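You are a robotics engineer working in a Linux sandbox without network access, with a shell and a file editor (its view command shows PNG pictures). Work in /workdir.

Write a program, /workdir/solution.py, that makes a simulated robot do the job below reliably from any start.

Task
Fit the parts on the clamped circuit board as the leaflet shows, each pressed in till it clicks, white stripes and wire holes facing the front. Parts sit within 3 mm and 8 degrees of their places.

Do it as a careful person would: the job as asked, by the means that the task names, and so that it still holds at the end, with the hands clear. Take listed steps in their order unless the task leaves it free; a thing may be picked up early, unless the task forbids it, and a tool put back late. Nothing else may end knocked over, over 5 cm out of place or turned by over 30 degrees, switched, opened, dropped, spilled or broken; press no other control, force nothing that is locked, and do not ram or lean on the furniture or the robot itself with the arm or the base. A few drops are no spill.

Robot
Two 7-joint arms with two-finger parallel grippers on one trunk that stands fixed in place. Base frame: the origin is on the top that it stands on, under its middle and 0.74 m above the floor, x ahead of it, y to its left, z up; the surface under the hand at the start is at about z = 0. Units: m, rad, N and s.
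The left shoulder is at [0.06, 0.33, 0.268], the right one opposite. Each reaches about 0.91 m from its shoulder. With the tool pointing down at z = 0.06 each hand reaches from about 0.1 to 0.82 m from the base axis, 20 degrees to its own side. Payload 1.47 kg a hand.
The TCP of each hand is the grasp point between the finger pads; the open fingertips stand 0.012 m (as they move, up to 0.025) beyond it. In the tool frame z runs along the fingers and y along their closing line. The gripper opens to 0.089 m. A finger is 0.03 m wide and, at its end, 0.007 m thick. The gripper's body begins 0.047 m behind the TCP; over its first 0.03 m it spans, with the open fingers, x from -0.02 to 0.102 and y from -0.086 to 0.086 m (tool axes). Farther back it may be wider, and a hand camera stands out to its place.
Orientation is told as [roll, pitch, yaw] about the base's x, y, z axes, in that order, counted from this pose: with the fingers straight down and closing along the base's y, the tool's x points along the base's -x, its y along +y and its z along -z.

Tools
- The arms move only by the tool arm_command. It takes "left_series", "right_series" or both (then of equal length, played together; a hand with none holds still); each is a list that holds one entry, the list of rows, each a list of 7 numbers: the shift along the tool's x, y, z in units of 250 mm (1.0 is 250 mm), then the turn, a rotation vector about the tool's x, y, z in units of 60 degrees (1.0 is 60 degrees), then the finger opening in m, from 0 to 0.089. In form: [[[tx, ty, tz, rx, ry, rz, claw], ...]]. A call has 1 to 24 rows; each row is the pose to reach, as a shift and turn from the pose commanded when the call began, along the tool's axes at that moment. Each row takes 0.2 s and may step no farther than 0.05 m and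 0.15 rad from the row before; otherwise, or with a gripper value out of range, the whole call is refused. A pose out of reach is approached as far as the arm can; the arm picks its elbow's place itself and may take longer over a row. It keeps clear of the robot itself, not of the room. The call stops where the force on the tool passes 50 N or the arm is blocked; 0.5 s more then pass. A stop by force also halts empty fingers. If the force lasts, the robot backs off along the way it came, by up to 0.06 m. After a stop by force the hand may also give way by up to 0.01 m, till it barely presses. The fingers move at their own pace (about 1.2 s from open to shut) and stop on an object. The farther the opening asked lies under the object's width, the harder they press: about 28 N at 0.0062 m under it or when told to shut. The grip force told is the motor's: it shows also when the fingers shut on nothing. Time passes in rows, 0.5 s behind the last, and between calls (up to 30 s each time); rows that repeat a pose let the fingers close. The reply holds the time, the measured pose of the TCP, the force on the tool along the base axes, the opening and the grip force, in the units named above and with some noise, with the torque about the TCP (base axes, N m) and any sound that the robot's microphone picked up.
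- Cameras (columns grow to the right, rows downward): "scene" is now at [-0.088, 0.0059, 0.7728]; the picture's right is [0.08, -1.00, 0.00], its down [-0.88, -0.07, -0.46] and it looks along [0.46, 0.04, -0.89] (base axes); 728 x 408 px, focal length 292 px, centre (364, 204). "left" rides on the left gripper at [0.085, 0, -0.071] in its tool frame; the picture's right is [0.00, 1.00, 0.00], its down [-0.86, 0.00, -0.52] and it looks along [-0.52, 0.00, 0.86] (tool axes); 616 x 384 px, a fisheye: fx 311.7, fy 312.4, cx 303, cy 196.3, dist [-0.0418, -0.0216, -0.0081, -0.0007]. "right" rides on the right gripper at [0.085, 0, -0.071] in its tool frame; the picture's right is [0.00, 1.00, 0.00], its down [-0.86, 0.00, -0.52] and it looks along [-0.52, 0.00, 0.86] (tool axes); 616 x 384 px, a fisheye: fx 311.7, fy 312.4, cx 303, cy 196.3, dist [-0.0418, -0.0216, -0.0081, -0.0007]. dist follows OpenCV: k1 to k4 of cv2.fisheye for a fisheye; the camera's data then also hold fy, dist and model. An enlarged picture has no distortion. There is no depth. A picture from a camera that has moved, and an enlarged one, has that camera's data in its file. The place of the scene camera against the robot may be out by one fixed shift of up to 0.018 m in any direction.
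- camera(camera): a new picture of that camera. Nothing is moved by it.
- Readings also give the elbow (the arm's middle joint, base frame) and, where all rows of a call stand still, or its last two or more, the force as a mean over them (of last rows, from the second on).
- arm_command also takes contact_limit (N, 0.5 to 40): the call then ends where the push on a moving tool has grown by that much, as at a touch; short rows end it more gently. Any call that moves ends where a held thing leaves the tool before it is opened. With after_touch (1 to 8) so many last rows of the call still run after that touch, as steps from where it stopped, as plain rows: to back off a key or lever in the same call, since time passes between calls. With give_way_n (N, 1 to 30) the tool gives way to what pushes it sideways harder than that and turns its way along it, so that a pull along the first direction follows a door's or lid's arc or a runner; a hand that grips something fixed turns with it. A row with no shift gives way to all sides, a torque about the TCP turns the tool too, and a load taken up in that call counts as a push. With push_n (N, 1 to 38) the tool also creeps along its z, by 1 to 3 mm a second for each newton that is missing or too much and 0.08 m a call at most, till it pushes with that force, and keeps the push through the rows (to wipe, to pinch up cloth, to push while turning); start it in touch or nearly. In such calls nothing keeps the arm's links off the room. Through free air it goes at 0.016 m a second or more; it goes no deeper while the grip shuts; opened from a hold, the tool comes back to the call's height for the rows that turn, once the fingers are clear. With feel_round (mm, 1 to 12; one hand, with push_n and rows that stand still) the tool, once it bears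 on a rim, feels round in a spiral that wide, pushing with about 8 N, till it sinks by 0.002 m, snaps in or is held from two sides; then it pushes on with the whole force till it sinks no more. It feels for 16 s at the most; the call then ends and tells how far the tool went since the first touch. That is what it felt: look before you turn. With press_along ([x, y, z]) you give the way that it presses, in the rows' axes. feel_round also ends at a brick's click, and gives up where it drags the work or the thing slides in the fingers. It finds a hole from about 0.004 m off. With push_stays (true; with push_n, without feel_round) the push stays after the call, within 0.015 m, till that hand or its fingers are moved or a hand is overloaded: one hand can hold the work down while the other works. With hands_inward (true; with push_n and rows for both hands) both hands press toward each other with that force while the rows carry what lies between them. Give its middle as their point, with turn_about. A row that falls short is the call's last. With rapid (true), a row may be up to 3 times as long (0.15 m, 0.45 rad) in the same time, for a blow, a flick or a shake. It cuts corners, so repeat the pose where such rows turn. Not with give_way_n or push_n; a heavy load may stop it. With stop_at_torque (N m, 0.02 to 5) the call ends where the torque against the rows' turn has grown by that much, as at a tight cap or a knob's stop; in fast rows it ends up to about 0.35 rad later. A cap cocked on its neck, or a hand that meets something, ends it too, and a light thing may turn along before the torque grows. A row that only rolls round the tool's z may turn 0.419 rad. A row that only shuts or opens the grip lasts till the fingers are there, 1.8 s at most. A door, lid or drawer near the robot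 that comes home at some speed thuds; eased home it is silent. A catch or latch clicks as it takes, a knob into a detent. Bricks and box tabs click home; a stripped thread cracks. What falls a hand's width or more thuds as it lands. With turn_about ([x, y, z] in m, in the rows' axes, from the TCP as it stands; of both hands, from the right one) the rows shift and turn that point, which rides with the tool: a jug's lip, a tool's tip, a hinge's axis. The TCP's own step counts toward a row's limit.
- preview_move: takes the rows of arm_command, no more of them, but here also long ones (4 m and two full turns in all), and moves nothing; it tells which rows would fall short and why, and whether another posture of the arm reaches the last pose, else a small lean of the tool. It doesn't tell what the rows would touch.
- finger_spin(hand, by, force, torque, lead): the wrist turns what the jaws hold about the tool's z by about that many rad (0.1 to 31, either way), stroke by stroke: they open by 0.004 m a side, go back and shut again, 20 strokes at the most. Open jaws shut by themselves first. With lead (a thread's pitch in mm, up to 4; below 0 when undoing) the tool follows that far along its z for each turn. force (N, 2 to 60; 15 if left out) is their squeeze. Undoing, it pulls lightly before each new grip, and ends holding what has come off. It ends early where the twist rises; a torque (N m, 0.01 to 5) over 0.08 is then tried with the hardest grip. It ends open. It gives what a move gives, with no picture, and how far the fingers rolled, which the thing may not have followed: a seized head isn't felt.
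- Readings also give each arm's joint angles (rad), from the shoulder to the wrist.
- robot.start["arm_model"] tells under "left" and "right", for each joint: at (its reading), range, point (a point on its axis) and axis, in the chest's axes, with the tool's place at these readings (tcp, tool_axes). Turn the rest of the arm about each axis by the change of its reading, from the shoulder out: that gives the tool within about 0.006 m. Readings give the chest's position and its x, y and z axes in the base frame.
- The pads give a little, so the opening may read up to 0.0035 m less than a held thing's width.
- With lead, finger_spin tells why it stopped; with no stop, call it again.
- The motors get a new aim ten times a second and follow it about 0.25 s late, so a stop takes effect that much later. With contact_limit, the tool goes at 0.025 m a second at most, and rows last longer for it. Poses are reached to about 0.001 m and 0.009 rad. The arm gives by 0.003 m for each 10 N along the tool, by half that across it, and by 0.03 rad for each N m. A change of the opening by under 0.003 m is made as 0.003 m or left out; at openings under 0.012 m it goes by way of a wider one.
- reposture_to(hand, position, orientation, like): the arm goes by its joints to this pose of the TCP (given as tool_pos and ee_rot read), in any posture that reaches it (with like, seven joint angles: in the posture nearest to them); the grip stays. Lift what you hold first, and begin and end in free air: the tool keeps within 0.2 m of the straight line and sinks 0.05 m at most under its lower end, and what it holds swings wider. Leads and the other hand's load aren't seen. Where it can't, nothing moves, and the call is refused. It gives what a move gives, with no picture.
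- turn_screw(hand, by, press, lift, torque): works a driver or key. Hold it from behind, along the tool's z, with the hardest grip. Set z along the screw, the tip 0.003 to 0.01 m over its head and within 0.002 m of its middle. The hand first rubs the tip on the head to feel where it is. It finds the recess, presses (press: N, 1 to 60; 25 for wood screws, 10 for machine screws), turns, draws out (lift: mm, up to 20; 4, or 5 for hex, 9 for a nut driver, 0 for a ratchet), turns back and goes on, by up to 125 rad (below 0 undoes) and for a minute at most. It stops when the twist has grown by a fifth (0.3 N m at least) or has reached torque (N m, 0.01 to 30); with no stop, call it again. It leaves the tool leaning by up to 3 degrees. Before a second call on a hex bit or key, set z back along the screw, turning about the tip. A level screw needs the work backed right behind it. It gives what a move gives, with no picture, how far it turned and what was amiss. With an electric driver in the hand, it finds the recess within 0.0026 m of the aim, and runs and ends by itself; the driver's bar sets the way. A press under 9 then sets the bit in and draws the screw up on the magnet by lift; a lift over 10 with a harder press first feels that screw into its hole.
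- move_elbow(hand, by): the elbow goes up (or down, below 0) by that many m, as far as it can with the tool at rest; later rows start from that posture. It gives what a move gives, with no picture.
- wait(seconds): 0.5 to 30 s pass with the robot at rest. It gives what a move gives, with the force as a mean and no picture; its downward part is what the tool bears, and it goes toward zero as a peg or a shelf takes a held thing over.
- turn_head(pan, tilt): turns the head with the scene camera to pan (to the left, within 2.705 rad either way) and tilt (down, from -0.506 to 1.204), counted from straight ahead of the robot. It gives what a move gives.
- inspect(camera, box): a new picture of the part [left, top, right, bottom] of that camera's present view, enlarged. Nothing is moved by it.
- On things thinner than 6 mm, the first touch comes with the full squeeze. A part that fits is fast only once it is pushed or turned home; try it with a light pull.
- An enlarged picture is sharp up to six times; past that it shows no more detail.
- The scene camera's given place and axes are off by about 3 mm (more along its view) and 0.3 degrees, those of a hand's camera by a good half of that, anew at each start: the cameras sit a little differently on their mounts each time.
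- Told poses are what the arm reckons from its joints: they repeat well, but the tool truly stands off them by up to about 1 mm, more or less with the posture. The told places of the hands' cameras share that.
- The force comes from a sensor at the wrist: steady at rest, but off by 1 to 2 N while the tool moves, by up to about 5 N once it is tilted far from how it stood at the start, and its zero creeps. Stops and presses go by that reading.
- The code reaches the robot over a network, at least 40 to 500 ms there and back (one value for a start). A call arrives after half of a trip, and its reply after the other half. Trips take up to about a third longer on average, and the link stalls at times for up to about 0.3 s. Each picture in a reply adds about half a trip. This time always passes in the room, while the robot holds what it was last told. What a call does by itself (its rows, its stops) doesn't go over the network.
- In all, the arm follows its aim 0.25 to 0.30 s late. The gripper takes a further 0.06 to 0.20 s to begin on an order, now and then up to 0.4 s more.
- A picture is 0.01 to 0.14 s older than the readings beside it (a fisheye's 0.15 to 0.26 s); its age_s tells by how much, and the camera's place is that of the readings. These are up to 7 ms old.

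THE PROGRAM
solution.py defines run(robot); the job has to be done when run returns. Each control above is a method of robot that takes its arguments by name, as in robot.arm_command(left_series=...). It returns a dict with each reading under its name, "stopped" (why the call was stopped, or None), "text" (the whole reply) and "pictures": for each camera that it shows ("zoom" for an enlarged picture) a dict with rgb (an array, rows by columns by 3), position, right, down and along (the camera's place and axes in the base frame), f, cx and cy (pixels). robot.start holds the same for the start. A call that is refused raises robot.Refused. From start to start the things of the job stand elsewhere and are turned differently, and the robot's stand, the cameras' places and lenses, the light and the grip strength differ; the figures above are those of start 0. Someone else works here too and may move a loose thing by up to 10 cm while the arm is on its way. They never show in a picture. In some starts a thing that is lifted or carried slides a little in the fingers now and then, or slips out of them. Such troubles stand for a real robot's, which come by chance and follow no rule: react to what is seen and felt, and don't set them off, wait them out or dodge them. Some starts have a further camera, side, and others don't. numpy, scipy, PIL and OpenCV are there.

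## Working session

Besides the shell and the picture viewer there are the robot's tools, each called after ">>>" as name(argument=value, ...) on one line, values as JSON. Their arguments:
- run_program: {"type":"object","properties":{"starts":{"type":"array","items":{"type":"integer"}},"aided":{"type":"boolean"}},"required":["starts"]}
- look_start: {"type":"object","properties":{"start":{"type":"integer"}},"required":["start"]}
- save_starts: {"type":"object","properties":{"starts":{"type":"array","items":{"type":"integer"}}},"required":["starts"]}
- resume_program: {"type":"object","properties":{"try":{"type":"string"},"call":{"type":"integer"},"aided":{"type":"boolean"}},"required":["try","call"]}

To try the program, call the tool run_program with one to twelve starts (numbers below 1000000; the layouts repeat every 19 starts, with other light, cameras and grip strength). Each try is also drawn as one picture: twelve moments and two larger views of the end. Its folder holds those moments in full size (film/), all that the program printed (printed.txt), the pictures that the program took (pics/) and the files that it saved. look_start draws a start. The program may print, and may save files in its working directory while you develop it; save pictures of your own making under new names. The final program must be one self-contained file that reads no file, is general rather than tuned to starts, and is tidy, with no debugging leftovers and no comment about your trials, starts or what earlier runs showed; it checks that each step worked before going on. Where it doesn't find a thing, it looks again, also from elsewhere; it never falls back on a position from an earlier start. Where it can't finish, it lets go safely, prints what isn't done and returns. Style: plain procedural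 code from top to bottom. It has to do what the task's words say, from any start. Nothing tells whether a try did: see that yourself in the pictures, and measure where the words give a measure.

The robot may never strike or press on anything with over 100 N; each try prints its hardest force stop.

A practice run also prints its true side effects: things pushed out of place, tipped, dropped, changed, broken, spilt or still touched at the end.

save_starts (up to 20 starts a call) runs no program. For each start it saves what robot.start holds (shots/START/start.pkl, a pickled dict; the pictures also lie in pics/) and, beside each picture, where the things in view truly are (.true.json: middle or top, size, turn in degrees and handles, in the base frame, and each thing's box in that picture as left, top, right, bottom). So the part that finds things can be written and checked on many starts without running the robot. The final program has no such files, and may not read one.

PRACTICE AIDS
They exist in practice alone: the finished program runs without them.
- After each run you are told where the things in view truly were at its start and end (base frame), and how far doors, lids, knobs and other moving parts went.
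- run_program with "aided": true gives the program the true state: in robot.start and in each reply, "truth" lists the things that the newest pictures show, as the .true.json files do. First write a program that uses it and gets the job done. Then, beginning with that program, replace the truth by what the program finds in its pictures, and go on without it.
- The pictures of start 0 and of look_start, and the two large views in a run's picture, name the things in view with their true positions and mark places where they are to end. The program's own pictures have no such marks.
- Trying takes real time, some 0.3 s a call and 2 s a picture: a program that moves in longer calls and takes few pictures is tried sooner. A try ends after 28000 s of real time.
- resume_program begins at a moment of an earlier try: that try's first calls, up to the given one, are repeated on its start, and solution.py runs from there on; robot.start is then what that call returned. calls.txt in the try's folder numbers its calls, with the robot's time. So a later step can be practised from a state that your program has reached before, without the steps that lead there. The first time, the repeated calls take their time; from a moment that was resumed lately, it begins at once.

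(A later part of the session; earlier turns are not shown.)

```bash
cd /workdir; cat src/h_grasp.py src/i_fit.py
```

```text
# ---------------------------------------------------------------- taking hold of a part
# A part is taken by its "top" (ready to be fitted), by its "foot" (to be passed to the other hand),
# or "anyhow" (to be laid down where there is more room).

FINGER_HALF = 0.016
HOVER = 0.045


def finger_points(widths, margin):
    """For each width, points in the room that the fingers sweep, counted from the middle between their tips."""
    x, side, share, level = np.array(list(itertools.product(np.linspace(-1, 1, 9), (1, -1), (0, 0.5, 1), range(5)))).T
    back, thickness = np.array([(0, 7), (5, 8), (11, 13), (22, 13), (35, 14)])[level.astype(int)].T * MM
    y = side * (np.asarray(widths)[:, None] / 2 + MM + share * (margin + thickness - MM))
    return np.stack(np.broadcast_arrays(x * FINGER_HALF, y, -back), -1)


def pinch(model, axes, tips):
    """For fingertip places in a part's frame: those places centred on what the pads meet, its widths and areas (mm2)."""
    faces = model["faces"]
    bearing = faces[:, 6] * (faces[:, 7] != PAINTS.index("pin"))
    x, y, z = (faces[:, :3] @ axes).T
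    spots = tips @ axes
    inside = np.minimum(0.015 - np.abs(x - spots[:, :1]), spots[:, 2:] - MM - z)
    ends = [np.where(inside > -1.5 * MM, side * y, -1).max(1) for side in (1, -1)]
    areas = [((inside > 1.5 * MM) & (side * y > end[:, None] - 0.6 * MM)) @ bearing for side, end in zip((1, -1), ends)]
    spots[:, 1] = (ends[0] - ends[1]) / 2
    return spots @ axes.T, ends[0] + ends[1], np.minimum(*areas)


def tip_places(kind, role, axes):
    """Fingertip places to try, in the part's frame, and a bonus for the deeper ones."""
    model = MODELS[kind]
    if role == "top":
        heights = np.arange(max(0.008, model["top"] - 0.022), model["top"] - 0.006, MM)
        return np.outer(heights, UP), 30 * (model["top"] - heights)
    if role == "foot":
        depths = np.arange(0, 14, 0.5) * MM
        return UP * FOOT[kind] * MM + FINGER_HALF * axes[:, 0] + np.outer(depths, axes[:, 2]), 30 * depths
    across, depths = np.array(list(itertools.product(np.arange(-21, 22, 3), np.arange(-14, 13, 1.5)))).T * MM
    return UP * model["top"] / 2 + np.outer(across, axes[:, 0]) + np.outer(depths, axes[:, 2]), 15 * depths


def grasp_attitudes(model, pose, role):
    """Ways of turning the hand to a part, as the tool's axes in the part's frame, each with its merit."""
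    level = np.arctan2(pose[1][2, 0], -pose[1][2, 1])
    rolls = [turn(UP * roll) for roll in (level + np.arange(24) * np.pi / 12 if model["round"] else np.arange(4) * np.pi / 2)]
    from_top = np.array([[0, 1, 0], [1, 0, 0], [0, 0, -1]])
    if role == "top":
        return [(roll @ from_top, 1) for roll in rolls]
    if role == "foot":
        return [(roll @ turn([slant - np.pi / 2, 0, 0]) @ from_top, 1 - 2.5 * abs(slant)) for roll in rolls for slant in (0, -0.2, 0.2)]
    angles = np.arange(16) * np.pi / 8
    across = [(roll @ turn([angle, 0, 0]) @ from_top, 0.6 * abs(np.sin(angle))) for roll in rolls for angle in angles]
    return across + [(turn(UP * (angle + level * model["round"])) @ turn([0, way, 0]) @ from_top, 0)
                     for angle in angles for way in (np.pi / 2, -np.pi / 2)]


def grasp_options(cell, thing, role):
    """The best grasp that is clear of the surroundings, for each way of turning the hand to the part."""
    model, pose = MODELS[thing["kind"]], thing["pose"]
    near = [other for other in obstacles(cell, thing) if box_distance(thing["point"], [other]) < 0.08]
    options = []
    for axes, merit in grasp_attitudes(model, pose, role):
        rotation = pose[1] @ axes
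        tilt = np.arccos(np.clip(-rotation[2, 2], -1, 1))
        if tilt > 0.9:
            continue
        tips, bonus = tip_places(thing["kind"], role, axes)
        tips, widths, areas = pinch(model, axes, tips)
        firm = areas >= 12
        tips, widths = place(pose, tips[firm]), widths[firm]
        merits = merit + np.minimum(areas[firm] / 100, 1) + bonus[firm] - tilt ** 2
        for place_tried, axes_tried in cell["attempted"]:
            merits -= (np.linalg.norm(tips - place_tried, axis=1) < 0.012) * (np.linalg.norm(rotation - axes_tried) < 0.25)
        found = []
        for margin in (0.007, 0.0035) if firm.any() else ():
            points = tips[:, None] + finger_points(widths, margin) @ rotation.T
            gaps = box_distance(points, near).min(1)
            rated = merits + 60 * margin + 120 * np.minimum(gaps, 0.005)
            rated[(gaps < 1.2 * MM) | (points[..., 2].min(1) < 1.3 * MM)] = -np.inf
            k = rated.argmax()
            tool = tips[k] - finger_reach(widths[k]) * rotation[:, 2], rotation
            found.append({"merit": rated[k], "tool": tool, "tips": tips[k], "width": widths[k],
                          "opening": widths[k] + 2 * margin, "role": role})
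        options += sorted((option for option in found if option["merit"] > -np.inf), key=lambda option: -option["merit"])[:1]
    return options


def plan_grasp(cell, thing, roles):
    """The best grasp in one of the roles, with the hand that can make it; or None."""
    options = [option for role in roles for option in grasp_options(cell, thing, role)]
    plans = []
    for option in sorted(options, key=lambda option: -option["merit"])[:40]:
        if plans and option["merit"] < max(plan["merit"] for plan in plans):
            break
        for hand in HANDS:
            trial = dict(cell, width={**cell["width"], hand: option["opening"]})
            found = find_posture(trial, hand, [backed_off(option["tool"], HOVER), option["tool"]])
            if found:
                cost = 0.3 * found[0] + 0.05 * is_parked(cell, hand) + 0.3 * abs(thing["point"][1] - 0.3 * SIDE[hand])
                plans.append(dict(option, hand=hand, merit=option["merit"] - cost))
    return max(plans, key=lambda plan: plan["merit"], default=None)


def stiffness(axes, shift, twist):
    """A hold for refine: so stiff along and about each of three axes."""
    zero = np.zeros((3, 3))
    return np.block([[axes @ np.diag(shift) @ axes.T, zero], [zero, 1e-4 * axes @ np.diag(twist) @ axes.T]])


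def squared_up(model, pose, width):
    """A part's pose in the tool frame once the pads have turned its faces to them and pushed it to the middle."""
    closing = pose[1][1].copy()
    if model["round"] and abs(closing[2]) < 0.7:
        closing[2] = 0
    else:
        closing[np.abs(closing) < np.abs(closing).max()] = 0
    rotation = turn(np.cross(pose[1] @ unit(closing), [0, 1, 0])) @ pose[1]
    pose = place(pose, model["middle"]) - rotation @ model["middle"], rotation
    centred, widths, _ = pinch(model, rotation.T, place(invert(pose), [UP * finger_reach(width)]))
    return shifted(pose, -place(pose, centred[0]) * (0, 1, 0) * (widths[0] > 0))


def grip(cell, hand, kind, pose, width):
    """Shut the fingers on the part at a pose; True if they come to rest at its width."""
    in_hand = squared_up(MODELS[kind], compose(invert(tool_pose(cell, hand)), pose), width)
    reached = set_fingers(cell, hand, 0)
    cell["holds"][hand] = {"kind": kind, "pose": in_hand}
    debug("grip", hand, kind, round(width, 4), reached, cell["reading"][hand + "_grasp_force"])
    return width - 0.004 < reached < width + 0.0025


def still_holds(cell, hand):
    """Whether the part is still between the fingers; if not, the table has to be surveyed again."""
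    if cell["holds"][hand] and cell["width"][hand] < 0.004:
        debug("LOST", hand, cell["holds"][hand]["kind"], tool_pose(cell, hand)[0])
        cell["holds"][hand], cell["stale"] = None, True
    return cell["holds"][hand] is not None


def let_go(cell, hand, opening):
    set_fingers(cell, hand, min(opening, OPEN))
    cell["holds"][hand] = None
    withdraw(cell, hand, HOVER)


def pick(cell, thing, plan):
    """Take a part as planned, after a last look at it, and lift it; True if the hand holds it."""
    hand, model = plan["hand"], MODELS[thing["kind"]]
    grasp = compose(invert(thing["pose"]), plan["tool"])
    cell["attempted"].append((plan["tips"], plan["tool"][1]))
    set_fingers(cell, hand, plan["opening"])
    if not go_to(cell, hand, [backed_off(plan["tool"], HOVER), plan["tool"]]):
        return False
    view = look(cell, hand, thing["point"], 0.04)
    score, pose = best_fit(model, [thing["pose"]], [view], (2.5, 1.2, 0.6), stiffness(np.eye(3), (0.2, 0.2, 300), (300, 300, 30)))
    debug("last look", model, thing["pose"], pose, score, view)
    if score < 0.3 * LEAST_EVIDENCE:
        return False
    tool = shifted(plan["tool"], (compose(pose, grasp)[0] - plan["tool"][0]) * (1, 1, 0))
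    if not close_in(cell, hand, tool, HOVER - 0.01):
        return False
    if not grip(cell, hand, thing["kind"], pose, plan["width"]):
        let_go(cell, hand, max(plan["opening"], cell["width"][hand] + 0.006))
        return False
    forget(cell, thing)
    lift(cell, hand, 0.06)
    return still_holds(cell, hand)


def look_in_hand(cell, hand, also=None):
    """Measure how the part sits in the fingers. Returns the picture, which may show a further point; None if it is gone."""
    held, tool = cell["holds"][hand], tool_pose(cell, hand)
    model = MODELS[held["kind"]]
    middle = place(compose(tool, held["pose"]), model["middle"])
    view = look(cell, hand, middle if also is None else (middle + also) / 2, 0.036 if also is None else 0.048)
    if not still_holds(cell, hand):
        return None
    tool = view["tool"]
    pose = compose(tool, held["pose"])
    middle = place(pose, model["middle"])
    by_top = abs(held["pose"][1][2, 2]) > 0.7
    hold = stiffness(tool[1], (1.5, 10, 1.5), (3 if model["round"] and not by_top else 300, 3, 3 if model["round"] and by_top else 300))
    score, fitted = best_fit(model, [pose], [view], (1.5, 0.8, 0.5), hold)
    slips = [compose((middle + tool[1] @ (x, 0, z), turn(angle * tool[1][:, 1])), shifted(pose, -middle))
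             for x, z, angle in itertools.product((-0.003, 0, 0.003), (-0.003, 0, 0.003, 0.006), (-0.25, 0, 0.25))]
    slipped = best_fit(model, slips, [view], (2, 1, 0.5), hold)
    debug("slipped", round(score), round(slipped[0]))
    if slipped[0] > score + 8:
        score, fitted = slipped
    if by_top or model["round"]:
        rolls = np.arange(1, 12) * np.pi / 6 if model["round"] else [np.pi]
        rolled = best_fit(model, [compose(fitted, (np.zeros(3), turn(UP * roll))) for roll in rolls], [view], (1, 0.5), hold)
        debug("rolled", round(score), round(rolled[0]))
        if rolled[0] > score + 10:
            score, fitted = rolled
    debug("in hand", model, pose, fitted, score, view)
    held["pose"] = compose(invert(tool), fitted)
    return view


def free_places(cell, hand):
    """Places on the mat with room all round and well within reach; near ones that were not used before come first."""
    points = np.array(list(itertools.product(np.arange(0.18, 0.56, 0.02), np.arange(-0.56, 0.57, 0.02), [0.005])))
    merit = np.minimum(box_distance(points, obstacles(cell) + grown(cell["tall"], 0.08)), 0.065)
    merit -= 0.04 * np.linalg.norm(points - tool_pose(cell, hand)[0], axis=1)
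    for arm in cell["arm"].values():
        merit -= 0.5 * np.maximum(0, 0.27 - np.linalg.norm((points - arm["points"][0])[:, :2], axis=1))
    for used, _ in cell["attempted"][-3:]:
        merit -= 0.02 * (np.linalg.norm(points - used, axis=1) < 0.06)
    return points[np.argsort(-merit)[:150:3]] * (1, 1, 0)


def resting_lean(held):
    """How far to lean the tool about its closing line for a held part to rest on a side, or on four pins."""
    rotation = held["pose"][1]
    if MODELS[held["kind"]]["round"]:
        sides = [np.cross(rotation[:, 2], [0, 1, 0]) if abs(rotation[1, 2]) < 0.5 else UP]
    else:
        sides = [side for side in rotation.T[:2] if abs(side[1]) < 0.5]
    sides += [-side for side in sides]
    if len(SHAPES[held["kind"]][1]) == 4 and abs(rotation[1, 2]) < 0.5:
        sides.append(-rotation[:, 2])
    return np.clip(min((np.arctan2(side[0], side[2]) for side in sides), key=abs), -0.8, 0.8)


def put_down(cell, hand):
    """Lay what a hand holds on a free place, as nearly flat as the grasp allows, and let go."""
    if not still_holds(cell, hand):
        return
    held = cell["holds"][hand]
    model, lean = MODELS[held["kind"]], resting_lean(held)
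    width = cell["width"][hand]
    solid = np.vstack([place(held["pose"], model["corners"]), finger_points([width], 0)[0] + UP * finger_reach(width)])
    for point in free_places(cell, hand):
        plans = []
        for heading in np.arange(8) * np.pi / 4:
            rotation = turn(UP * heading) @ TOOL_DOWN @ turn([0, -lean, 0])
            tool = point - rotation @ place(held["pose"], model["middle"]) * (1, 1, 0) - UP * (solid @ rotation[2]).min(), rotation
            found = find_posture(cell, hand, [shifted(tool, 0.05 * UP), shifted(tool, 0.002 * UP)])
            if found:
                plans.append((found[0], tool))
        tool = min(plans, key=lambda plan: plan[0])[1] if plans else None
        if tool and go_to(cell, hand, [shifted(tool, 0.05 * UP), shifted(tool, 0.002 * UP)]):
            slide(cell, hand, shifted(tool, 0.012 * UP))
            slide(cell, hand, shifted(tool, -0.003 * UP), step=0.003, contact_limit=4)
            cell["loose"].append(dict(as_thing(held["kind"], compose(tool, held["pose"])), point=point + 0.012 * UP))
            break
    else:
        tool = tool_pose(cell, hand)
        slide(cell, hand, shifted(tool, -UP * tool[0][2]), step=0.01, contact_limit=4)
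        cell["stale"] = True
    debug("put down", hand, tool[0])
    let_go(cell, hand, width + 0.014)


# ---------------------------------------------------------------- passing a part on and fitting it

def hand_over(cell, giver):
    """Pass a part that is held by its foot to the other hand, which takes it by its top; True if that holds it."""
    taker, held = OTHER[giver], cell["holds"][giver]
    model, side = MODELS[held["kind"]], SIDE[giver]
    rotation = turn([0, 1.05, 0]) @ axes_from(np.array([0, side, -1.0]), [0, -side, -1])
    crossed = np.array([[0, 0, 1], [0, -1, 0], [1, 0, 0]])

    def taking():
        """The taker's pose in the giver's tool frame, and the width and area that it would hold."""
        tips = np.array([-FINGER_HALF - 0.002, 0, place(held["pose"], UP * (model["top"] - 0.005))[2]])
        _, widths, areas = pinch(model, held["pose"][1].T @ crossed, place(invert(held["pose"]), tips[None]))
        width = np.clip(widths[0], 0.01, 0.05)
        return backed_off((tips, crossed), finger_reach(width)), width, areas[0]

    relative, width, _ = taking()
    set_fingers(cell, taker, width + 0.014)
    for height in (0.1, 0.125, 0.15):
        station = backed_off((np.array([max(0.18, cell["board"][0][0] - 0.145), 0, height]), rotation), 0.02)
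        meeting = compose(station, relative)
        ways = {giver: [station, backed_off(station, HOVER)], taker: [backed_off(meeting, HOVER), meeting]}
        if all(find_posture(cell, hand, poses) for hand, poses in ways.items()):
            break
    if not (all(go_to(cell, hand, poses) and still_holds(cell, giver) for hand, poses in ways.items()) and look_in_hand(cell, giver)):
        return False
    relative, width, area = taking()
    debug("taking", relative[0] / MM, width, area)
    if area < 12 or held["pose"][1][0, 2] > -0.88:
        return False
    if not (close_in(cell, taker, compose(tool_pose(cell, giver), relative), 0.025) and still_holds(cell, giver)):
        withdraw(cell, taker, HOVER)
        return False
    if not grip(cell, taker, held["kind"], compose(tool_pose(cell, giver), held["pose"]), width):
        let_go(cell, taker, width + 0.02)
        return False
    let_go(cell, giver, cell["width"][giver] + 0.014)
    park(cell, giver)
    return still_holds(cell, taker)


def seat_on(board, index):
    _, x, y = PLACES[index]
    return compose(board, (np.array([x, y, 0]) * MM, np.eye(3)))


def over_seat(cell, hand, seat, height):
    """The tool pose that puts the held part so high over its seat."""
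    return compose(shifted(seat, height * UP), invert(cell["holds"][hand]["pose"]))


def height_over(cell, hand, seat):
    return compose(tool_pose(cell, hand), cell["holds"][hand]["pose"])[0][2] - seat[0][2]


def take_aim(cell, hand, index):
    """Hold the part over its place and measure both in one picture; returns the seat's pose, or None."""
    held, seat = cell["holds"][hand], seat_on(cell["board"], index)
    if held["kind"] == "ring choke" and held["pose"][1][0, 1] > 0:
        held["pose"] = compose(held["pose"], (np.zeros(3), turn(UP * np.pi)))
    for _ in range(3):
        hover = over_seat(cell, hand, seat, 0.02)
        if np.linalg.norm(tool_pose(cell, hand)[0] - hover[0]) > 0.02 or np.linalg.norm(tool_pose(cell, hand)[1] - hover[1]) > 0.3:
            if tool_pose(cell, hand)[0][2] < 0.1:
                lift(cell, hand, 0.04)
            if not (go_to(cell, hand, [shifted(hover, 0.045 * UP), shifted(hover, -0.015 * UP)]) and still_holds(cell, hand)):
                return None
        slide(cell, hand, hover, step=0.012)
        view = look_in_hand(cell, hand, seat[0])
        if view is None:
            return None
        holes, pixels = find_rings(view, cell["board"], HOLES, 4)
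        board, count = fit_board(view, cell["board"], holes, pixels, (0.05, 0.05, 10, 3))
        seat = seat_on(board, index)
        debug("aim", count, (seat[0] - seat_on(cell["board"], index)[0]) / MM)
        aimed = over_seat(cell, hand, seat, 0.02)
        if np.linalg.norm(aimed[0] - hover[0]) < 0.003 and np.linalg.norm(turn_between(aimed[1], hover[1])) < 0.08:
            break
    return seat


def press(cell, hand, force, **options):
    """Push straight down with a force; True if a click was heard."""
    down = (-UP @ tool_pose(cell, hand)[1]).tolist()
    reply = command(cell, hand, np.zeros((3, 6)), push_n=force, press_along=down, **options)
    debug("press", reply["stopped"], reply.get("heard"), reply.get(f"the {hand} tool went since the first touch"), reply[hand + "_contact_force"])
    return heard_click(reply)


def heard_click(reply):
    return any(word in str(reply.get("heard")) for word in ("snap", "click"))


def standing_height(cell, hand, kind, seat):
    """How high over its seat a part stands that the hand has let go of, or None if it isn't there."""
    model = MODELS[kind]
    view = look(cell, hand, place(seat, model["middle"]), 0.04)
    starts = [shifted(seat, height * MM * UP) for height in (0, 2.5, 5)]
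    score, pose = best_fit(model, starts, [view], (1.5, 0.8, 0.5), stiffness(np.eye(3), (100, 100, 0.1), (200, 200, 200)))
    debug("standing", model, seat, pose, score, view)
    return pose[0][2] - seat[0][2] if score > 0.5 * LEAST_EVIDENCE else None


def push_home(cell, hand, kind, seat):
    """Press on a part's top with the shut fingertips; True if it clicks or is down."""
    rotation = axes_from(tool_pose(cell, hand)[1][:, 0], -UP)
    on_top = backed_off((seat[0] + UP * MODELS[kind]["top"], rotation), finger_reach(0))
    slide(cell, hand, backed_off(on_top, 0.03))
    set_fingers(cell, hand, 0)
    slide(cell, hand, backed_off(on_top, 0.008))
    clicked = heard_click(slide(cell, hand, backed_off(on_top, -0.012), step=0.001, contact_limit=36))
    debug("fingertips", clicked, cell["reading"]["stopped"], (tool_pose(cell, hand)[0] - on_top[0]) / MM, cell["reading"][hand + "_contact_force"])
    withdraw(cell, hand, HOVER)
    set_fingers(cell, hand, 0.05)
    height = standing_height(cell, hand, kind, seat)
    return clicked or (height is not None and height < 0.001)


def insert(cell, hand, index):
    """Fit the held part at its place; True once it has clicked home."""
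    kind = PLACES[index][0]
    for _ in range(3):
        seat = take_aim(cell, hand, index)
        if seat is None:
            return False
        blocked = slide(cell, hand, over_seat(cell, hand, seat, (PIN_LENGTH + 2) * MM), step=0.005, contact_limit=5)["stopped"]
        if not still_holds(cell, hand):
            return False
        if blocked and height_over(cell, hand, seat) > 0.011:
            cell["stale"] = True
            break
        clicked = press(cell, hand, 22, feel_round=4)
        debug("height", height_over(cell, hand, seat) / MM, (tool_pose(cell, hand)[0] - over_seat(cell, hand, seat, 0)[0]) / MM)
        if clicked or (look_in_hand(cell, hand) and height_over(cell, hand, seat) < 0.004):
            let_go(cell, hand, cell["width"][hand] + 0.008)
            if clicked or (standing_height(cell, hand, kind, seat) is not None and push_home(cell, hand, kind, seat)):
                return True
            cell["stale"] = True
        if not still_holds(cell, hand):
            break
        lift(cell, hand, 0.012)
    lift(cell, hand, 0.04)
    return False


def fit_part(cell, index):
    """Find, take and fit the part for one place, beginning anew after a mishap; True if it is fitted."""
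    kind, missed = PLACES[index][0], 0
    cell["to fit"] = list(dict.fromkeys(later for later, _, _ in PLACES[index:]))
    for _ in range(10):
        thing = find_part(cell, kind)
        if thing is None:
            return False
        plan = (missed % 3 < 2 and plan_grasp(cell, thing, ("top", "foot"))) or plan_grasp(cell, thing, ("anyhow",))
        debug("plan", kind, plan and {k: v for k, v in plan.items() if k != "tool"})
        if not (plan and pick(cell, thing, plan)):
            missed += 1
        elif plan["role"] != "anyhow":
            hand = plan["hand"]
            if plan["role"] == "foot":
                hand = OTHER[hand] if hand_over(cell, hand) else None
            if hand and insert(cell, hand, index):
                cell["fitted"].append(as_thing(kind, seat_on(cell["board"], index)))
                return True
        if cell["holds"]["left"] or cell["holds"]["right"]:
            missed = 0
        for hand in HANDS:
            put_down(cell, hand)
    return False


def new_cell(robot):
    """All that the program knows; till it has looked, the whole table counts as cluttered."""
    start = robot.start
    cell = {"robot": robot, "lens": start["pictures"], "arm": {hand: read_arm(start, hand) for hand in HANDS},
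            "asked": dict.fromkeys(HANDS, OPEN), "holds": dict.fromkeys(HANDS), "mount": dict.fromkeys(HANDS, CAMERA_AT),
            "mat": dict.fromkeys(HANDS), "scene error": np.zeros(3), "rounds": 0, "stale": False,
            "tall": [box(standing(0, 0), (520, -400, 0), (800, 400, 270))],
            "low": [box(standing(0, 0), (-1000, -1000, 0), (1000, 1000, 60))], "loose": [], "fitted": [], "attempted": []}
    note(cell, start)
    return cell


def fit_parts(cell):
    """Fit the parts in the leaflet's order; it ends at one that can't be fitted."""
    for index in range(len(cell["fitted"]), len(PLACES)):
        debug("=====", index, cell)
        if not fit_part(cell, index):
            break
    for hand in HANDS:
        park(cell, hand)
    missing = [kind for kind, _, _ in PLACES[len(cell["fitted"]):]]
    print("Not done: " + ", ".join(missing) + " not fitted." if missing else "All parts are fitted and clicked home.")


def run(robot):
    cell = new_cell(robot)
    if learn_cell(cell):
        fit_parts(cell)
    else:
        print("Not done: the circuit board was not found, so no part is fitted.")
```

```bash
cd /workdir; cat src/d_arms.py src/e_move.py src/f_calib.py
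```

```text
# ---------------------------------------------------------------- arm model

OPEN = 0.089
CAMERA_AT = np.array([0.085, 0.0, -0.071])
CAMERA_AXES = axes_from(np.array([0.0, 1.0, 0.0]), [-0.519, 0.0, 0.855])
PARK = np.array([-1.45, -0.45, 0.0, 2.5, 0.0, 1.1, -1.0])
SEEDS = np.array([[swing, 0.0, 0.0, 2.2, 0.0, 1.0, roll] for swing in (-0.4, 1.0) for roll in (-2.4, 0.0, 2.4)]
                 + [[0.5 - lean, -0.5, lean, 2.4, 0.5 * lean, 1.2, roll] for lean in (-1, 1) for roll in (-2.6, 2.6)])


def finger_reach(width):
    """How far the fingertips stand beyond the TCP; they swing on 55 mm links."""
    return np.sqrt(0.055 ** 2 - (width / 2 - 0.009) ** 2) - 0.030


def read_arm(start, hand):
    model = start["arm_model"][hand]
    chest = np.array(start["chest position"]), np.array(start["chest axes"]).T
    axes = unit(np.array(model["axis"]) @ chest[1].T)
    cross = np.cross(np.eye(3), axes[:, None])
    tool_axes = Rotation.from_matrix(np.array(model["tool_axes"]).T).as_matrix()
    return {"at": np.array(model["at"]), "range": np.array(model["range"]).T, "points": place(chest, model["point"]),
            "axes": axes, "cross": cross, "tool": compose(chest, (np.array(model["tcp"]), tool_axes))}


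def forward(arm, joints):
    """Tool positions, tool axes, joint points and joint axes for rows of joint angles."""
    change = np.atleast_2d(joints) - arm["at"]
    rotation, shift = np.eye(3)[None], np.zeros((len(change), 3))
    points, axes = np.zeros((2, len(change), 7, 3))
    for j, cross in enumerate(arm["cross"]):
        points[:, j] = rotation @ arm["points"][j] + shift
        axes[:, j] = rotation @ arm["axes"][j]
        angle = change[:, j, None, None]
        rotation = rotation @ (np.eye(3) + np.sin(angle) * cross + (1 - np.cos(angle)) * (cross @ cross))
        shift = points[:, j] - rotation @ arm["points"][j]
    return rotation @ arm["tool"][0] + shift, rotation @ arm["tool"][1], points, axes


def inverse(arm, pose, joints, easing=35):
    """Joint angles for a pose from each row of seeds, and which of them reach it."""
    joints = np.array(np.atleast_2d(joints), float)
    low, high = arm["range"]
    for step in range(easing + 12):
        position, rotation, points, axes = forward(arm, joints)
        error = np.hstack([pose[0] - position, 0.3 * turn_between(rotation, pose[1])])
        motion = np.concatenate([np.cross(axes, position[:, None] - points), 0.3 * axes], 2)
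        jacobian = motion.transpose(0, 2, 1)
        ease = np.zeros_like(joints)
        if step < easing:
            ease = np.maximum(0, low + 0.5 - joints) - np.maximum(0, joints - high + 0.5)
            ease -= joints * [0, 0, 0.15, 0, 0.03, 0, 0]
        rest = error[..., None] - jacobian @ ease[..., None]
        change = ease + (motion @ np.linalg.solve(jacobian @ motion + 1e-4 * np.eye(6), rest))[..., 0]
        change *= np.minimum(1, 0.4 / (np.abs(change).max(1, keepdims=True) + 1e-9))
        joints = np.clip(joints + change, low, high)
    return joints, np.linalg.norm(error, axis=1) < 0.5 * MM


def joint_room(arm, joints):
    return np.minimum(joints - arm["range"][0], arm["range"][1] - joints).min(-1)


def hand_balls(width, holding, tips):
    """Rows of (x, y, z, radius) in the tool frame that cover the hand; with tips, also its fingertips and their load."""
    tip, half = finger_reach(width), width / 2
    balls = [(0.091, 0, -0.081, 0.022), (0.062, 0, -0.104, 0.014), (-0.038, 0, -0.098, 0.022),
             (0, 0, -0.13, 0.047), (0, 0, -0.175, 0.047), (0, 0, -0.22, 0.052), (0, 0, -0.265, 0.05)]
    for side in (1, -1):
        balls += [(0, side * 0.022, -0.067, 0.028), (0, side * 0.018, -0.1, 0.036),
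                  (0, side * (half + 0.012), tip - 0.048, 0.015), (0, side * (0.8 * half + 0.034), tip - 0.075, 0.016)]
        if tips:
            balls += [(x, side * (half + 0.005), tip - z, 0.009) for x in (-0.009, 0.009) for z in (0.007, 0.025)]
    if tips and holding:
        balls.append((0, 0, 0.026, 0.024))
    return np.array(balls)


def body_balls(cell, hand, joints, tips=True):
    """Middles and radii of the balls that cover an arm and its hand."""
    position, rotation, points, _ = forward(cell["arm"][hand], joints)
    balls = hand_balls(cell["width"][hand], cell["holds"][hand], tips)
    shoulder, elbow, wrist = points[:, 1], points[:, 3], points[:, 5]
    links = [shoulder + (points[:, 2] - shoulder) * k for k in (0, 0.35, 0.7)]
    links += [elbow + (wrist - elbow) * k for k in (0, 0.3, 0.55, 0.8, 1)]
    middles = np.concatenate([np.stack(links, 1), position[:, None] + balls[:, :3] @ rotation.transpose(0, 2, 1)], 1)
    return middles, np.concatenate([[0.11, 0.085, 0.07, 0.1, 0.075, 0.06, 0.07, 0.075], balls[:, 3]])


def trunk_balls(cell):
    """Rows of (x, y, z, radius) that cover the two arm columns and the camera mast."""
    balls = [(-0.02 - 0.06 * z, 0, z, 0.05) for z in np.arange(0, 0.85, 0.05)] + [(-0.015, 0, 0, 0.075)]
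    for hand in HANDS:
        x, y, _ = cell["arm"][hand]["points"][0]
        balls += [(x, y, z, 0.058) for z in np.arange(0.03, 0.25, 0.04)] + [(x, y, -0.005, 0.068)]
    return np.array(balls)


def clearance(cell, hand, joints, boxes, other_joints=None, tips=True):
    """Least gap of an arm to the table, the boxes and the rest of the robot, for each posture."""
    middles, radii = body_balls(cell, hand, joints, tips)
    gap = (np.minimum(box_distance(middles[:, 3:], boxes), middles[:, 3:, 2]) - radii[3:]).min(1)
    if other_joints is None:
        other_joints = joints_of(cell, OTHER[hand])
    others, other_radii = body_balls(cell, OTHER[hand], other_joints)
    trunk = trunk_balls(cell)
    others, other_radii = np.vstack([others[0], trunk[:, :3]]), np.concatenate([other_radii, trunk[:, 3]])
    apart = np.linalg.norm(middles[:, 7:, None] - others, axis=-1) - radii[7:, None] - other_radii
    apart[:, 0, -len(trunk):] += 0.06
    links = np.linalg.norm(middles[:, 3:7, None] - others[:-len(trunk)], axis=-1)
    links -= radii[3:7, None] + other_radii[:-len(trunk)]
    return np.minimum(gap, np.minimum(apart.min((1, 2)), links.min((1, 2))))


def joints_of(cell, hand):
    return np.array(cell["reading"][hand + "_joint angles"])


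def tool_pose(cell, hand):
    reading = cell["reading"]
    rotation = Rotation.from_euler("xyz", reading[hand + "_ee_rot"]).as_matrix() @ TOOL_DOWN
    return np.array(reading[hand + "_tool_pos"]), rotation


def find_posture(cell, hand, poses):
    """The best free posture for the first pose from which the arm can go on to the others, the other arm parked.

    In the later poses the fingertips may be close to things. Returns (cost, joint angles), or None.
    """
    arm = cell["arm"][hand]
    now = joints_of(cell, hand)
    joints, good = inverse(arm, poses[0], np.vstack([SEEDS, now]))
    joints = joints[good]
    if not len(joints):
        return None
    room, following = joint_room(arm, joints), joints
    boxes = obstacles(cell)
    good = clearance(cell, hand, joints, boxes, PARK) > 0.004
    for pose in poses[1:]:
        following, reached = inverse(arm, pose, following, easing=0)
        room = np.minimum(room, joint_room(arm, following))
        good &= reached & (clearance(cell, hand, following, boxes, PARK, tips=False) > -0.002)
    stretch = np.maximum(0, 1.0 - following[:, 3])
    cost = (6 * np.maximum(0, 0.3 - room) + 0.4 * np.abs(joints[:, 2]) + 0.2 * np.abs(joints[:, 4]) + stretch
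            + np.maximum(0, 0.2 - joints[:, 5]) + 0.06 * np.abs(joints - now).max(1))
    cost[~good | (room < 0.06) | (stretch > 0.4) | (joints[:, 1] < -1.3) | (joints[:, 3] > 2.8)] = np.inf
    best = np.argmin(cost)
    return (cost[best], joints[best]) if np.isfinite(cost[best]) else None


# ---------------------------------------------------------------- moving and looking

def note(cell, reply):
    cell["reading"] = reply
    cell["width"] = {hand: reply[hand + "_width"] for hand in HANDS}
    return reply


def rest(cell):
    return note(cell, cell["robot"].wait(seconds=0.5))


def obstacles(cell, but=None):
    """Boxes for all that is known to stand on the table."""
    return cell["tall"] + cell["low"] + [thing["box"] for thing in cell["loose"] + cell["fitted"] if thing is not but]


def command(cell, hand, rows, **options):
    """Play rows of a shift (m) and a turn (rad) along the tool's axes, the fingers staying as last asked."""
    rows = [(np.divide(row, [0.25] * 3 + [np.pi / 3] * 3)).tolist() + [cell["asked"][hand]] for row in rows]
    return note(cell, cell["robot"].arm_command(**{hand + "_series": [rows]}, **options))


def slide(cell, hand, pose, step=0.04, **options):
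    """Take the tool along a straight line to a pose."""
    position, rotation = tool_pose(cell, hand)
    shift = rotation.T @ (pose[0] - position)
    twist = rotation.T @ turn_between(rotation, pose[1])
    count = int(np.clip(np.ceil(max(np.linalg.norm(shift) / step, np.linalg.norm(twist) / 0.14)), 1, 24))
    return command(cell, hand, np.outer(np.arange(1, count + 1) / count, np.concatenate([shift, twist])), **options)


def backed_off(tool, distance):
    return shifted(tool, -distance * tool[1][:, 2])


def withdraw(cell, hand, distance):
    """Back the tool off along its own axis."""
    slide(cell, hand, backed_off(tool_pose(cell, hand), distance), step=0.015)


def lift(cell, hand, distance):
    slide(cell, hand, shifted(tool_pose(cell, hand), distance * UP), step=0.012)


def close_in(cell, hand, pose, distance):
    """Feel the way along the tool's axis over the last distance to a pose; False if something is in the way."""
    slide(cell, hand, backed_off(pose, distance))
    stopped = slide(cell, hand, pose, step=0.005, contact_limit=5)["stopped"]
    short = np.linalg.norm(tool_pose(cell, hand)[0] - pose[0])
    debug("close in", stopped, ((tool_pose(cell, hand)[0] - pose[0]) @ pose[1] / MM).round(1))
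    if stopped:
        withdraw(cell, hand, 1.5 * MM if short < 0.003 else distance)
    elif short > MM:
        slide(cell, hand, pose)
    return not stopped or short < 0.003


def set_fingers(cell, hand, opening):
    """Drive the fingers to an opening and return the width at which they come to rest."""
    if cell["asked"][hand] != opening:
        cell["asked"][hand] = float(opening)
        command(cell, hand, np.zeros((1, 6)))
    return cell["width"][hand]


def path_gap(cell, hand, first, last, boxes):
    """How much clearer than it must be the straight joint path between two postures is."""
    share = np.linspace(0, 1, 6 + int(14 * np.abs(last - first).max()))[:, None]
    joints = first + share * (last - first)
    gaps = clearance(cell, hand, joints, boxes)
    tcp = forward(cell["arm"][hand], joints)[0]
    gone = np.concatenate([[0], np.cumsum(np.linalg.norm(np.diff(tcp, axis=0), axis=1))])
    needed = np.minimum(0.015, np.minimum(gaps[0] + 0.1 * gone, gaps[-1] + 0.1 * (gone[-1] - gone)) - 0.003)
    line = unit(tcp[-1] - tcp[0])
    astray = np.linalg.norm(tcp - tcp[0] - np.outer((tcp - tcp[0]) @ line, line), axis=1).max()
    return min((gaps - needed).min(), 0.17 - astray, tcp[:, 2].min() + 0.04 - min(tcp[0, 2], tcp[-1, 2]))


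def detours(arm, hand, now, goal):
    """Rows of postures to go by: first ones that raise the tool and draw it in, then ones spread round the way."""
    ends = forward(arm, np.vstack([now, goal]))[0]
    ways = itertools.product(((0.05, 0), (0.1, 0), (0.05, 0.07), (0.16, 0.05), (0.1, 0.14), (0.1, -0.06)),
                             ((0.5,), (0.25, 0.75), (0, 1), (0, 0.5, 1)))
    for (rise, inward), shares in sorted(ways, key=lambda way: np.abs(way[0]).sum() + 0.04 * len(way[1])):
        joints = now + np.outer(shares, goal - now)
        position, rotation, _, _ = forward(arm, joints)
        position[:, 2] = np.maximum(position[:, 2], np.interp(shares, (0, 1), ends[:, 2])) + rise
        position += inward * unit([0.25, 0.3 * SIDE[hand], 0] - position * [1, 1, 0])
        joints, reached = inverse(arm, (position, rotation), joints, easing=0)
        if reached.all():
            yield joints
    random = np.random.default_rng(0)
    for shares in [(0.5,), (0.2, 0.7), (0, 0.5, 1)] * 100:
        joints = now + np.outer(shares, goal - now) + random.normal(0, 0.25, 7)
        if joints[:, 3].max() < 2.75:
            yield joints


def plan_path(cell, hand, goal):
    """Postures that lead from the present one to the goal through free air, or None."""
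    arm, now, boxes = cell["arm"][hand], joints_of(cell, hand), obstacles(cell) + grown(cell["tall"], 0.015)
    for between in itertools.chain([[]], detours(arm, hand, now, goal)):
        stops = [now, *between, goal]
        if (all(joint_room(arm, stop) > 0.02 for stop in between)
                and all(path_gap(cell, hand, a, b, boxes) > 0 for a, b in zip(stops, stops[1:]))):
            return stops[1:]
    return None


def swing(cell, hand, joints, pose=None, splits=2):
    """One move by the joints; a move that the robot refuses is tried in halves."""
    if pose is None:
        position, rotation, _, _ = forward(cell["arm"][hand], joints)
        pose = position[0], rotation[0]
    angles = Rotation.from_matrix(pose[1] @ TOOL_DOWN).as_euler("xyz")
    try:
        reply = cell["robot"].reposture_to(hand=hand, position=pose[0].tolist(), orientation=angles.tolist(),
                                           like=joints.tolist())
    except cell["robot"].Refused as e:
        debug("refused", hand, joints_of(cell, hand), joints, e)
        halfway = (joints_of(cell, hand) + joints) / 2
        return splits > 0 and swing(cell, hand, halfway, None, splits - 1) and swing(cell, hand, joints, pose, splits - 1)
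    note(cell, reply)
    if reply["stopped"]:
        cell["stale"] = True
    debug("swing", hand, pose[0], joints, reply["time_s"], reply["stopped"])
    return np.linalg.norm(tool_pose(cell, hand)[0] - pose[0]) < 0.01


def travel(cell, hand, joints, pose=None):
    """Bring an arm to a posture through free air."""
    path = plan_path(cell, hand, joints)
    if path is None:
        debug("no path", hand, joints_of(cell, hand), joints)
        return False
    return all(swing(cell, hand, stop) for stop in path[:-1]) and swing(cell, hand, joints, pose)


def is_parked(cell, hand):
    return np.abs(joints_of(cell, hand) - PARK)[[1, 3]].max() < 0.3 and joints_of(cell, hand)[0] < -1.0


def park(cell, hand):
    """Swing an arm out to its own side, clear of the work and of the scene camera's view."""
    return is_parked(cell, hand) or travel(cell, hand, PARK)


def go_to(cell, hand, poses):
    """Travel to the first pose, in a posture from which the others can be reached; an idle other arm is parked."""
    found = find_posture(cell, hand, poses)
    if found is None:
        return False
    if not cell["holds"][OTHER[hand]]:
        park(cell, OTHER[hand])
    return travel(cell, hand, found[1], poses[0])


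def aim_pose(point, heading, lean, distance):
    """Tool pose with its x axis toward a heading, leaning so far, whose camera looks at a point."""
    rotation = turn(UP * heading) @ turn([0, -lean, 0]) @ np.diag([1.0, -1.0, -1.0])
    return point - rotation @ (CAMERA_AT + distance * CAMERA_AXES[:, 2]), rotation


def as_view(picture, at, mat):
    """A picture with its camera's pose and the mat's tone in it."""
    axes = Rotation.from_matrix(np.stack([picture["right"], picture["down"], picture["along"]], 1)).as_matrix()
    return {"rgb": picture["rgb"], "at": np.array(at), "axes": axes, "f": picture["f"],
            "centre": np.array([picture["cx"], picture["cy"]]), "mat": mat_tone(picture["rgb"], mat)}


def enlarged(cell, camera, middle, half):
    """An enlarged picture of a square round a pixel, kept within the camera's view."""
    size = np.array(cell["lens"][camera]["rgb"].shape[1::-1])
    half = np.clip(half, 52, size[1] / 2 - 1)
    middle = np.clip(middle, half, size - half)
    area = np.concatenate([middle - half, middle + half]).round().astype(int).tolist()
    return cell["robot"].inspect(camera=camera, box=area)["pictures"]["zoom"]


def look(cell, hand, point, radius):
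    """An enlarged picture from a hand's camera of what lies within a radius of a point."""
    rest(cell)
    lens = cell["lens"][hand]
    tool = tool_pose(cell, hand)
    ray = (place(invert(tool), point) - CAMERA_AT) @ CAMERA_AXES
    off_axis = np.arctan2(np.hypot(ray[0], ray[1]), ray[2])
    middle = np.array([lens["cx"], lens["cy"]]) + lens["f"] * off_axis * unit(ray[:2])
    picture = enlarged(cell, hand, middle, lens["f"] * np.arctan(radius / np.linalg.norm(ray)))
    view = as_view(picture, place(tool, cell["mount"][hand]), cell["mat"][hand])
    return dict(view, camera=hand, tool=tool, width=cell["width"][hand])


# ---------------------------------------------------------------- finding a hand camera's true place

def finger_model(width):
    """Shape of the fingers' ends in the tool frame."""
    tip, solids = finger_reach(width) / MM, []
    for side, (half, end, inner, outer, corner) in itertools.product((1, -1), ((14.6, -1, 0, 2, 2.4), (15.9, -0.3, 2, 6.85, 3))):
        solids.append(("black", np.array([
            (flank * (half - corner + corner * np.sin(angle)), side * (width / 2 / MM + y), z + way * corner * (np.cos(angle) - 1))
            for flank in (1, -1) for y in (inner, outer) for angle in np.radians([0, 30, 60, 90])
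            for z, way in ((tip + end, 1), (tip - 38, -1))])))
    model = build_model(solids)
    x, y, z = model["edges"][:, :3].T / MM
    model["edges"] = model["edges"][(z > tip - 25) & ~((x > 0) & (np.abs(y) > width / 2 / MM + 5) & (z < tip - 8))]
    return model


def find_mount(views):
    """The place of a hand's camera in the tool frame, judged by the fingers in its pictures."""
    model = finger_model(views[0]["width"])
    views = [dict(view, at=place(invert(view["tool"]), view["at"]), axes=view["tool"][1].T @ view["axes"]) for view in views]
    hold = np.diag([0, 0, 0, 1e3, 1e3, 1e3])

    def strength(pose):
        edges = visible_edges(model, views[0]["at"] - pose[0])
        return sum(find_edges(view, pose, edges, 0.4 * MM)[3] @ edges[2] for view in views)

    starts = np.array(list(itertools.product((-4, 0, 4), repeat=3))) * MM
    pose = max((refine(model, (start, np.eye(3)), views, (2.5, 1.2, 0.6), hold) for start in starts), key=strength)
    return views[0]["at"] - pose[0]
```

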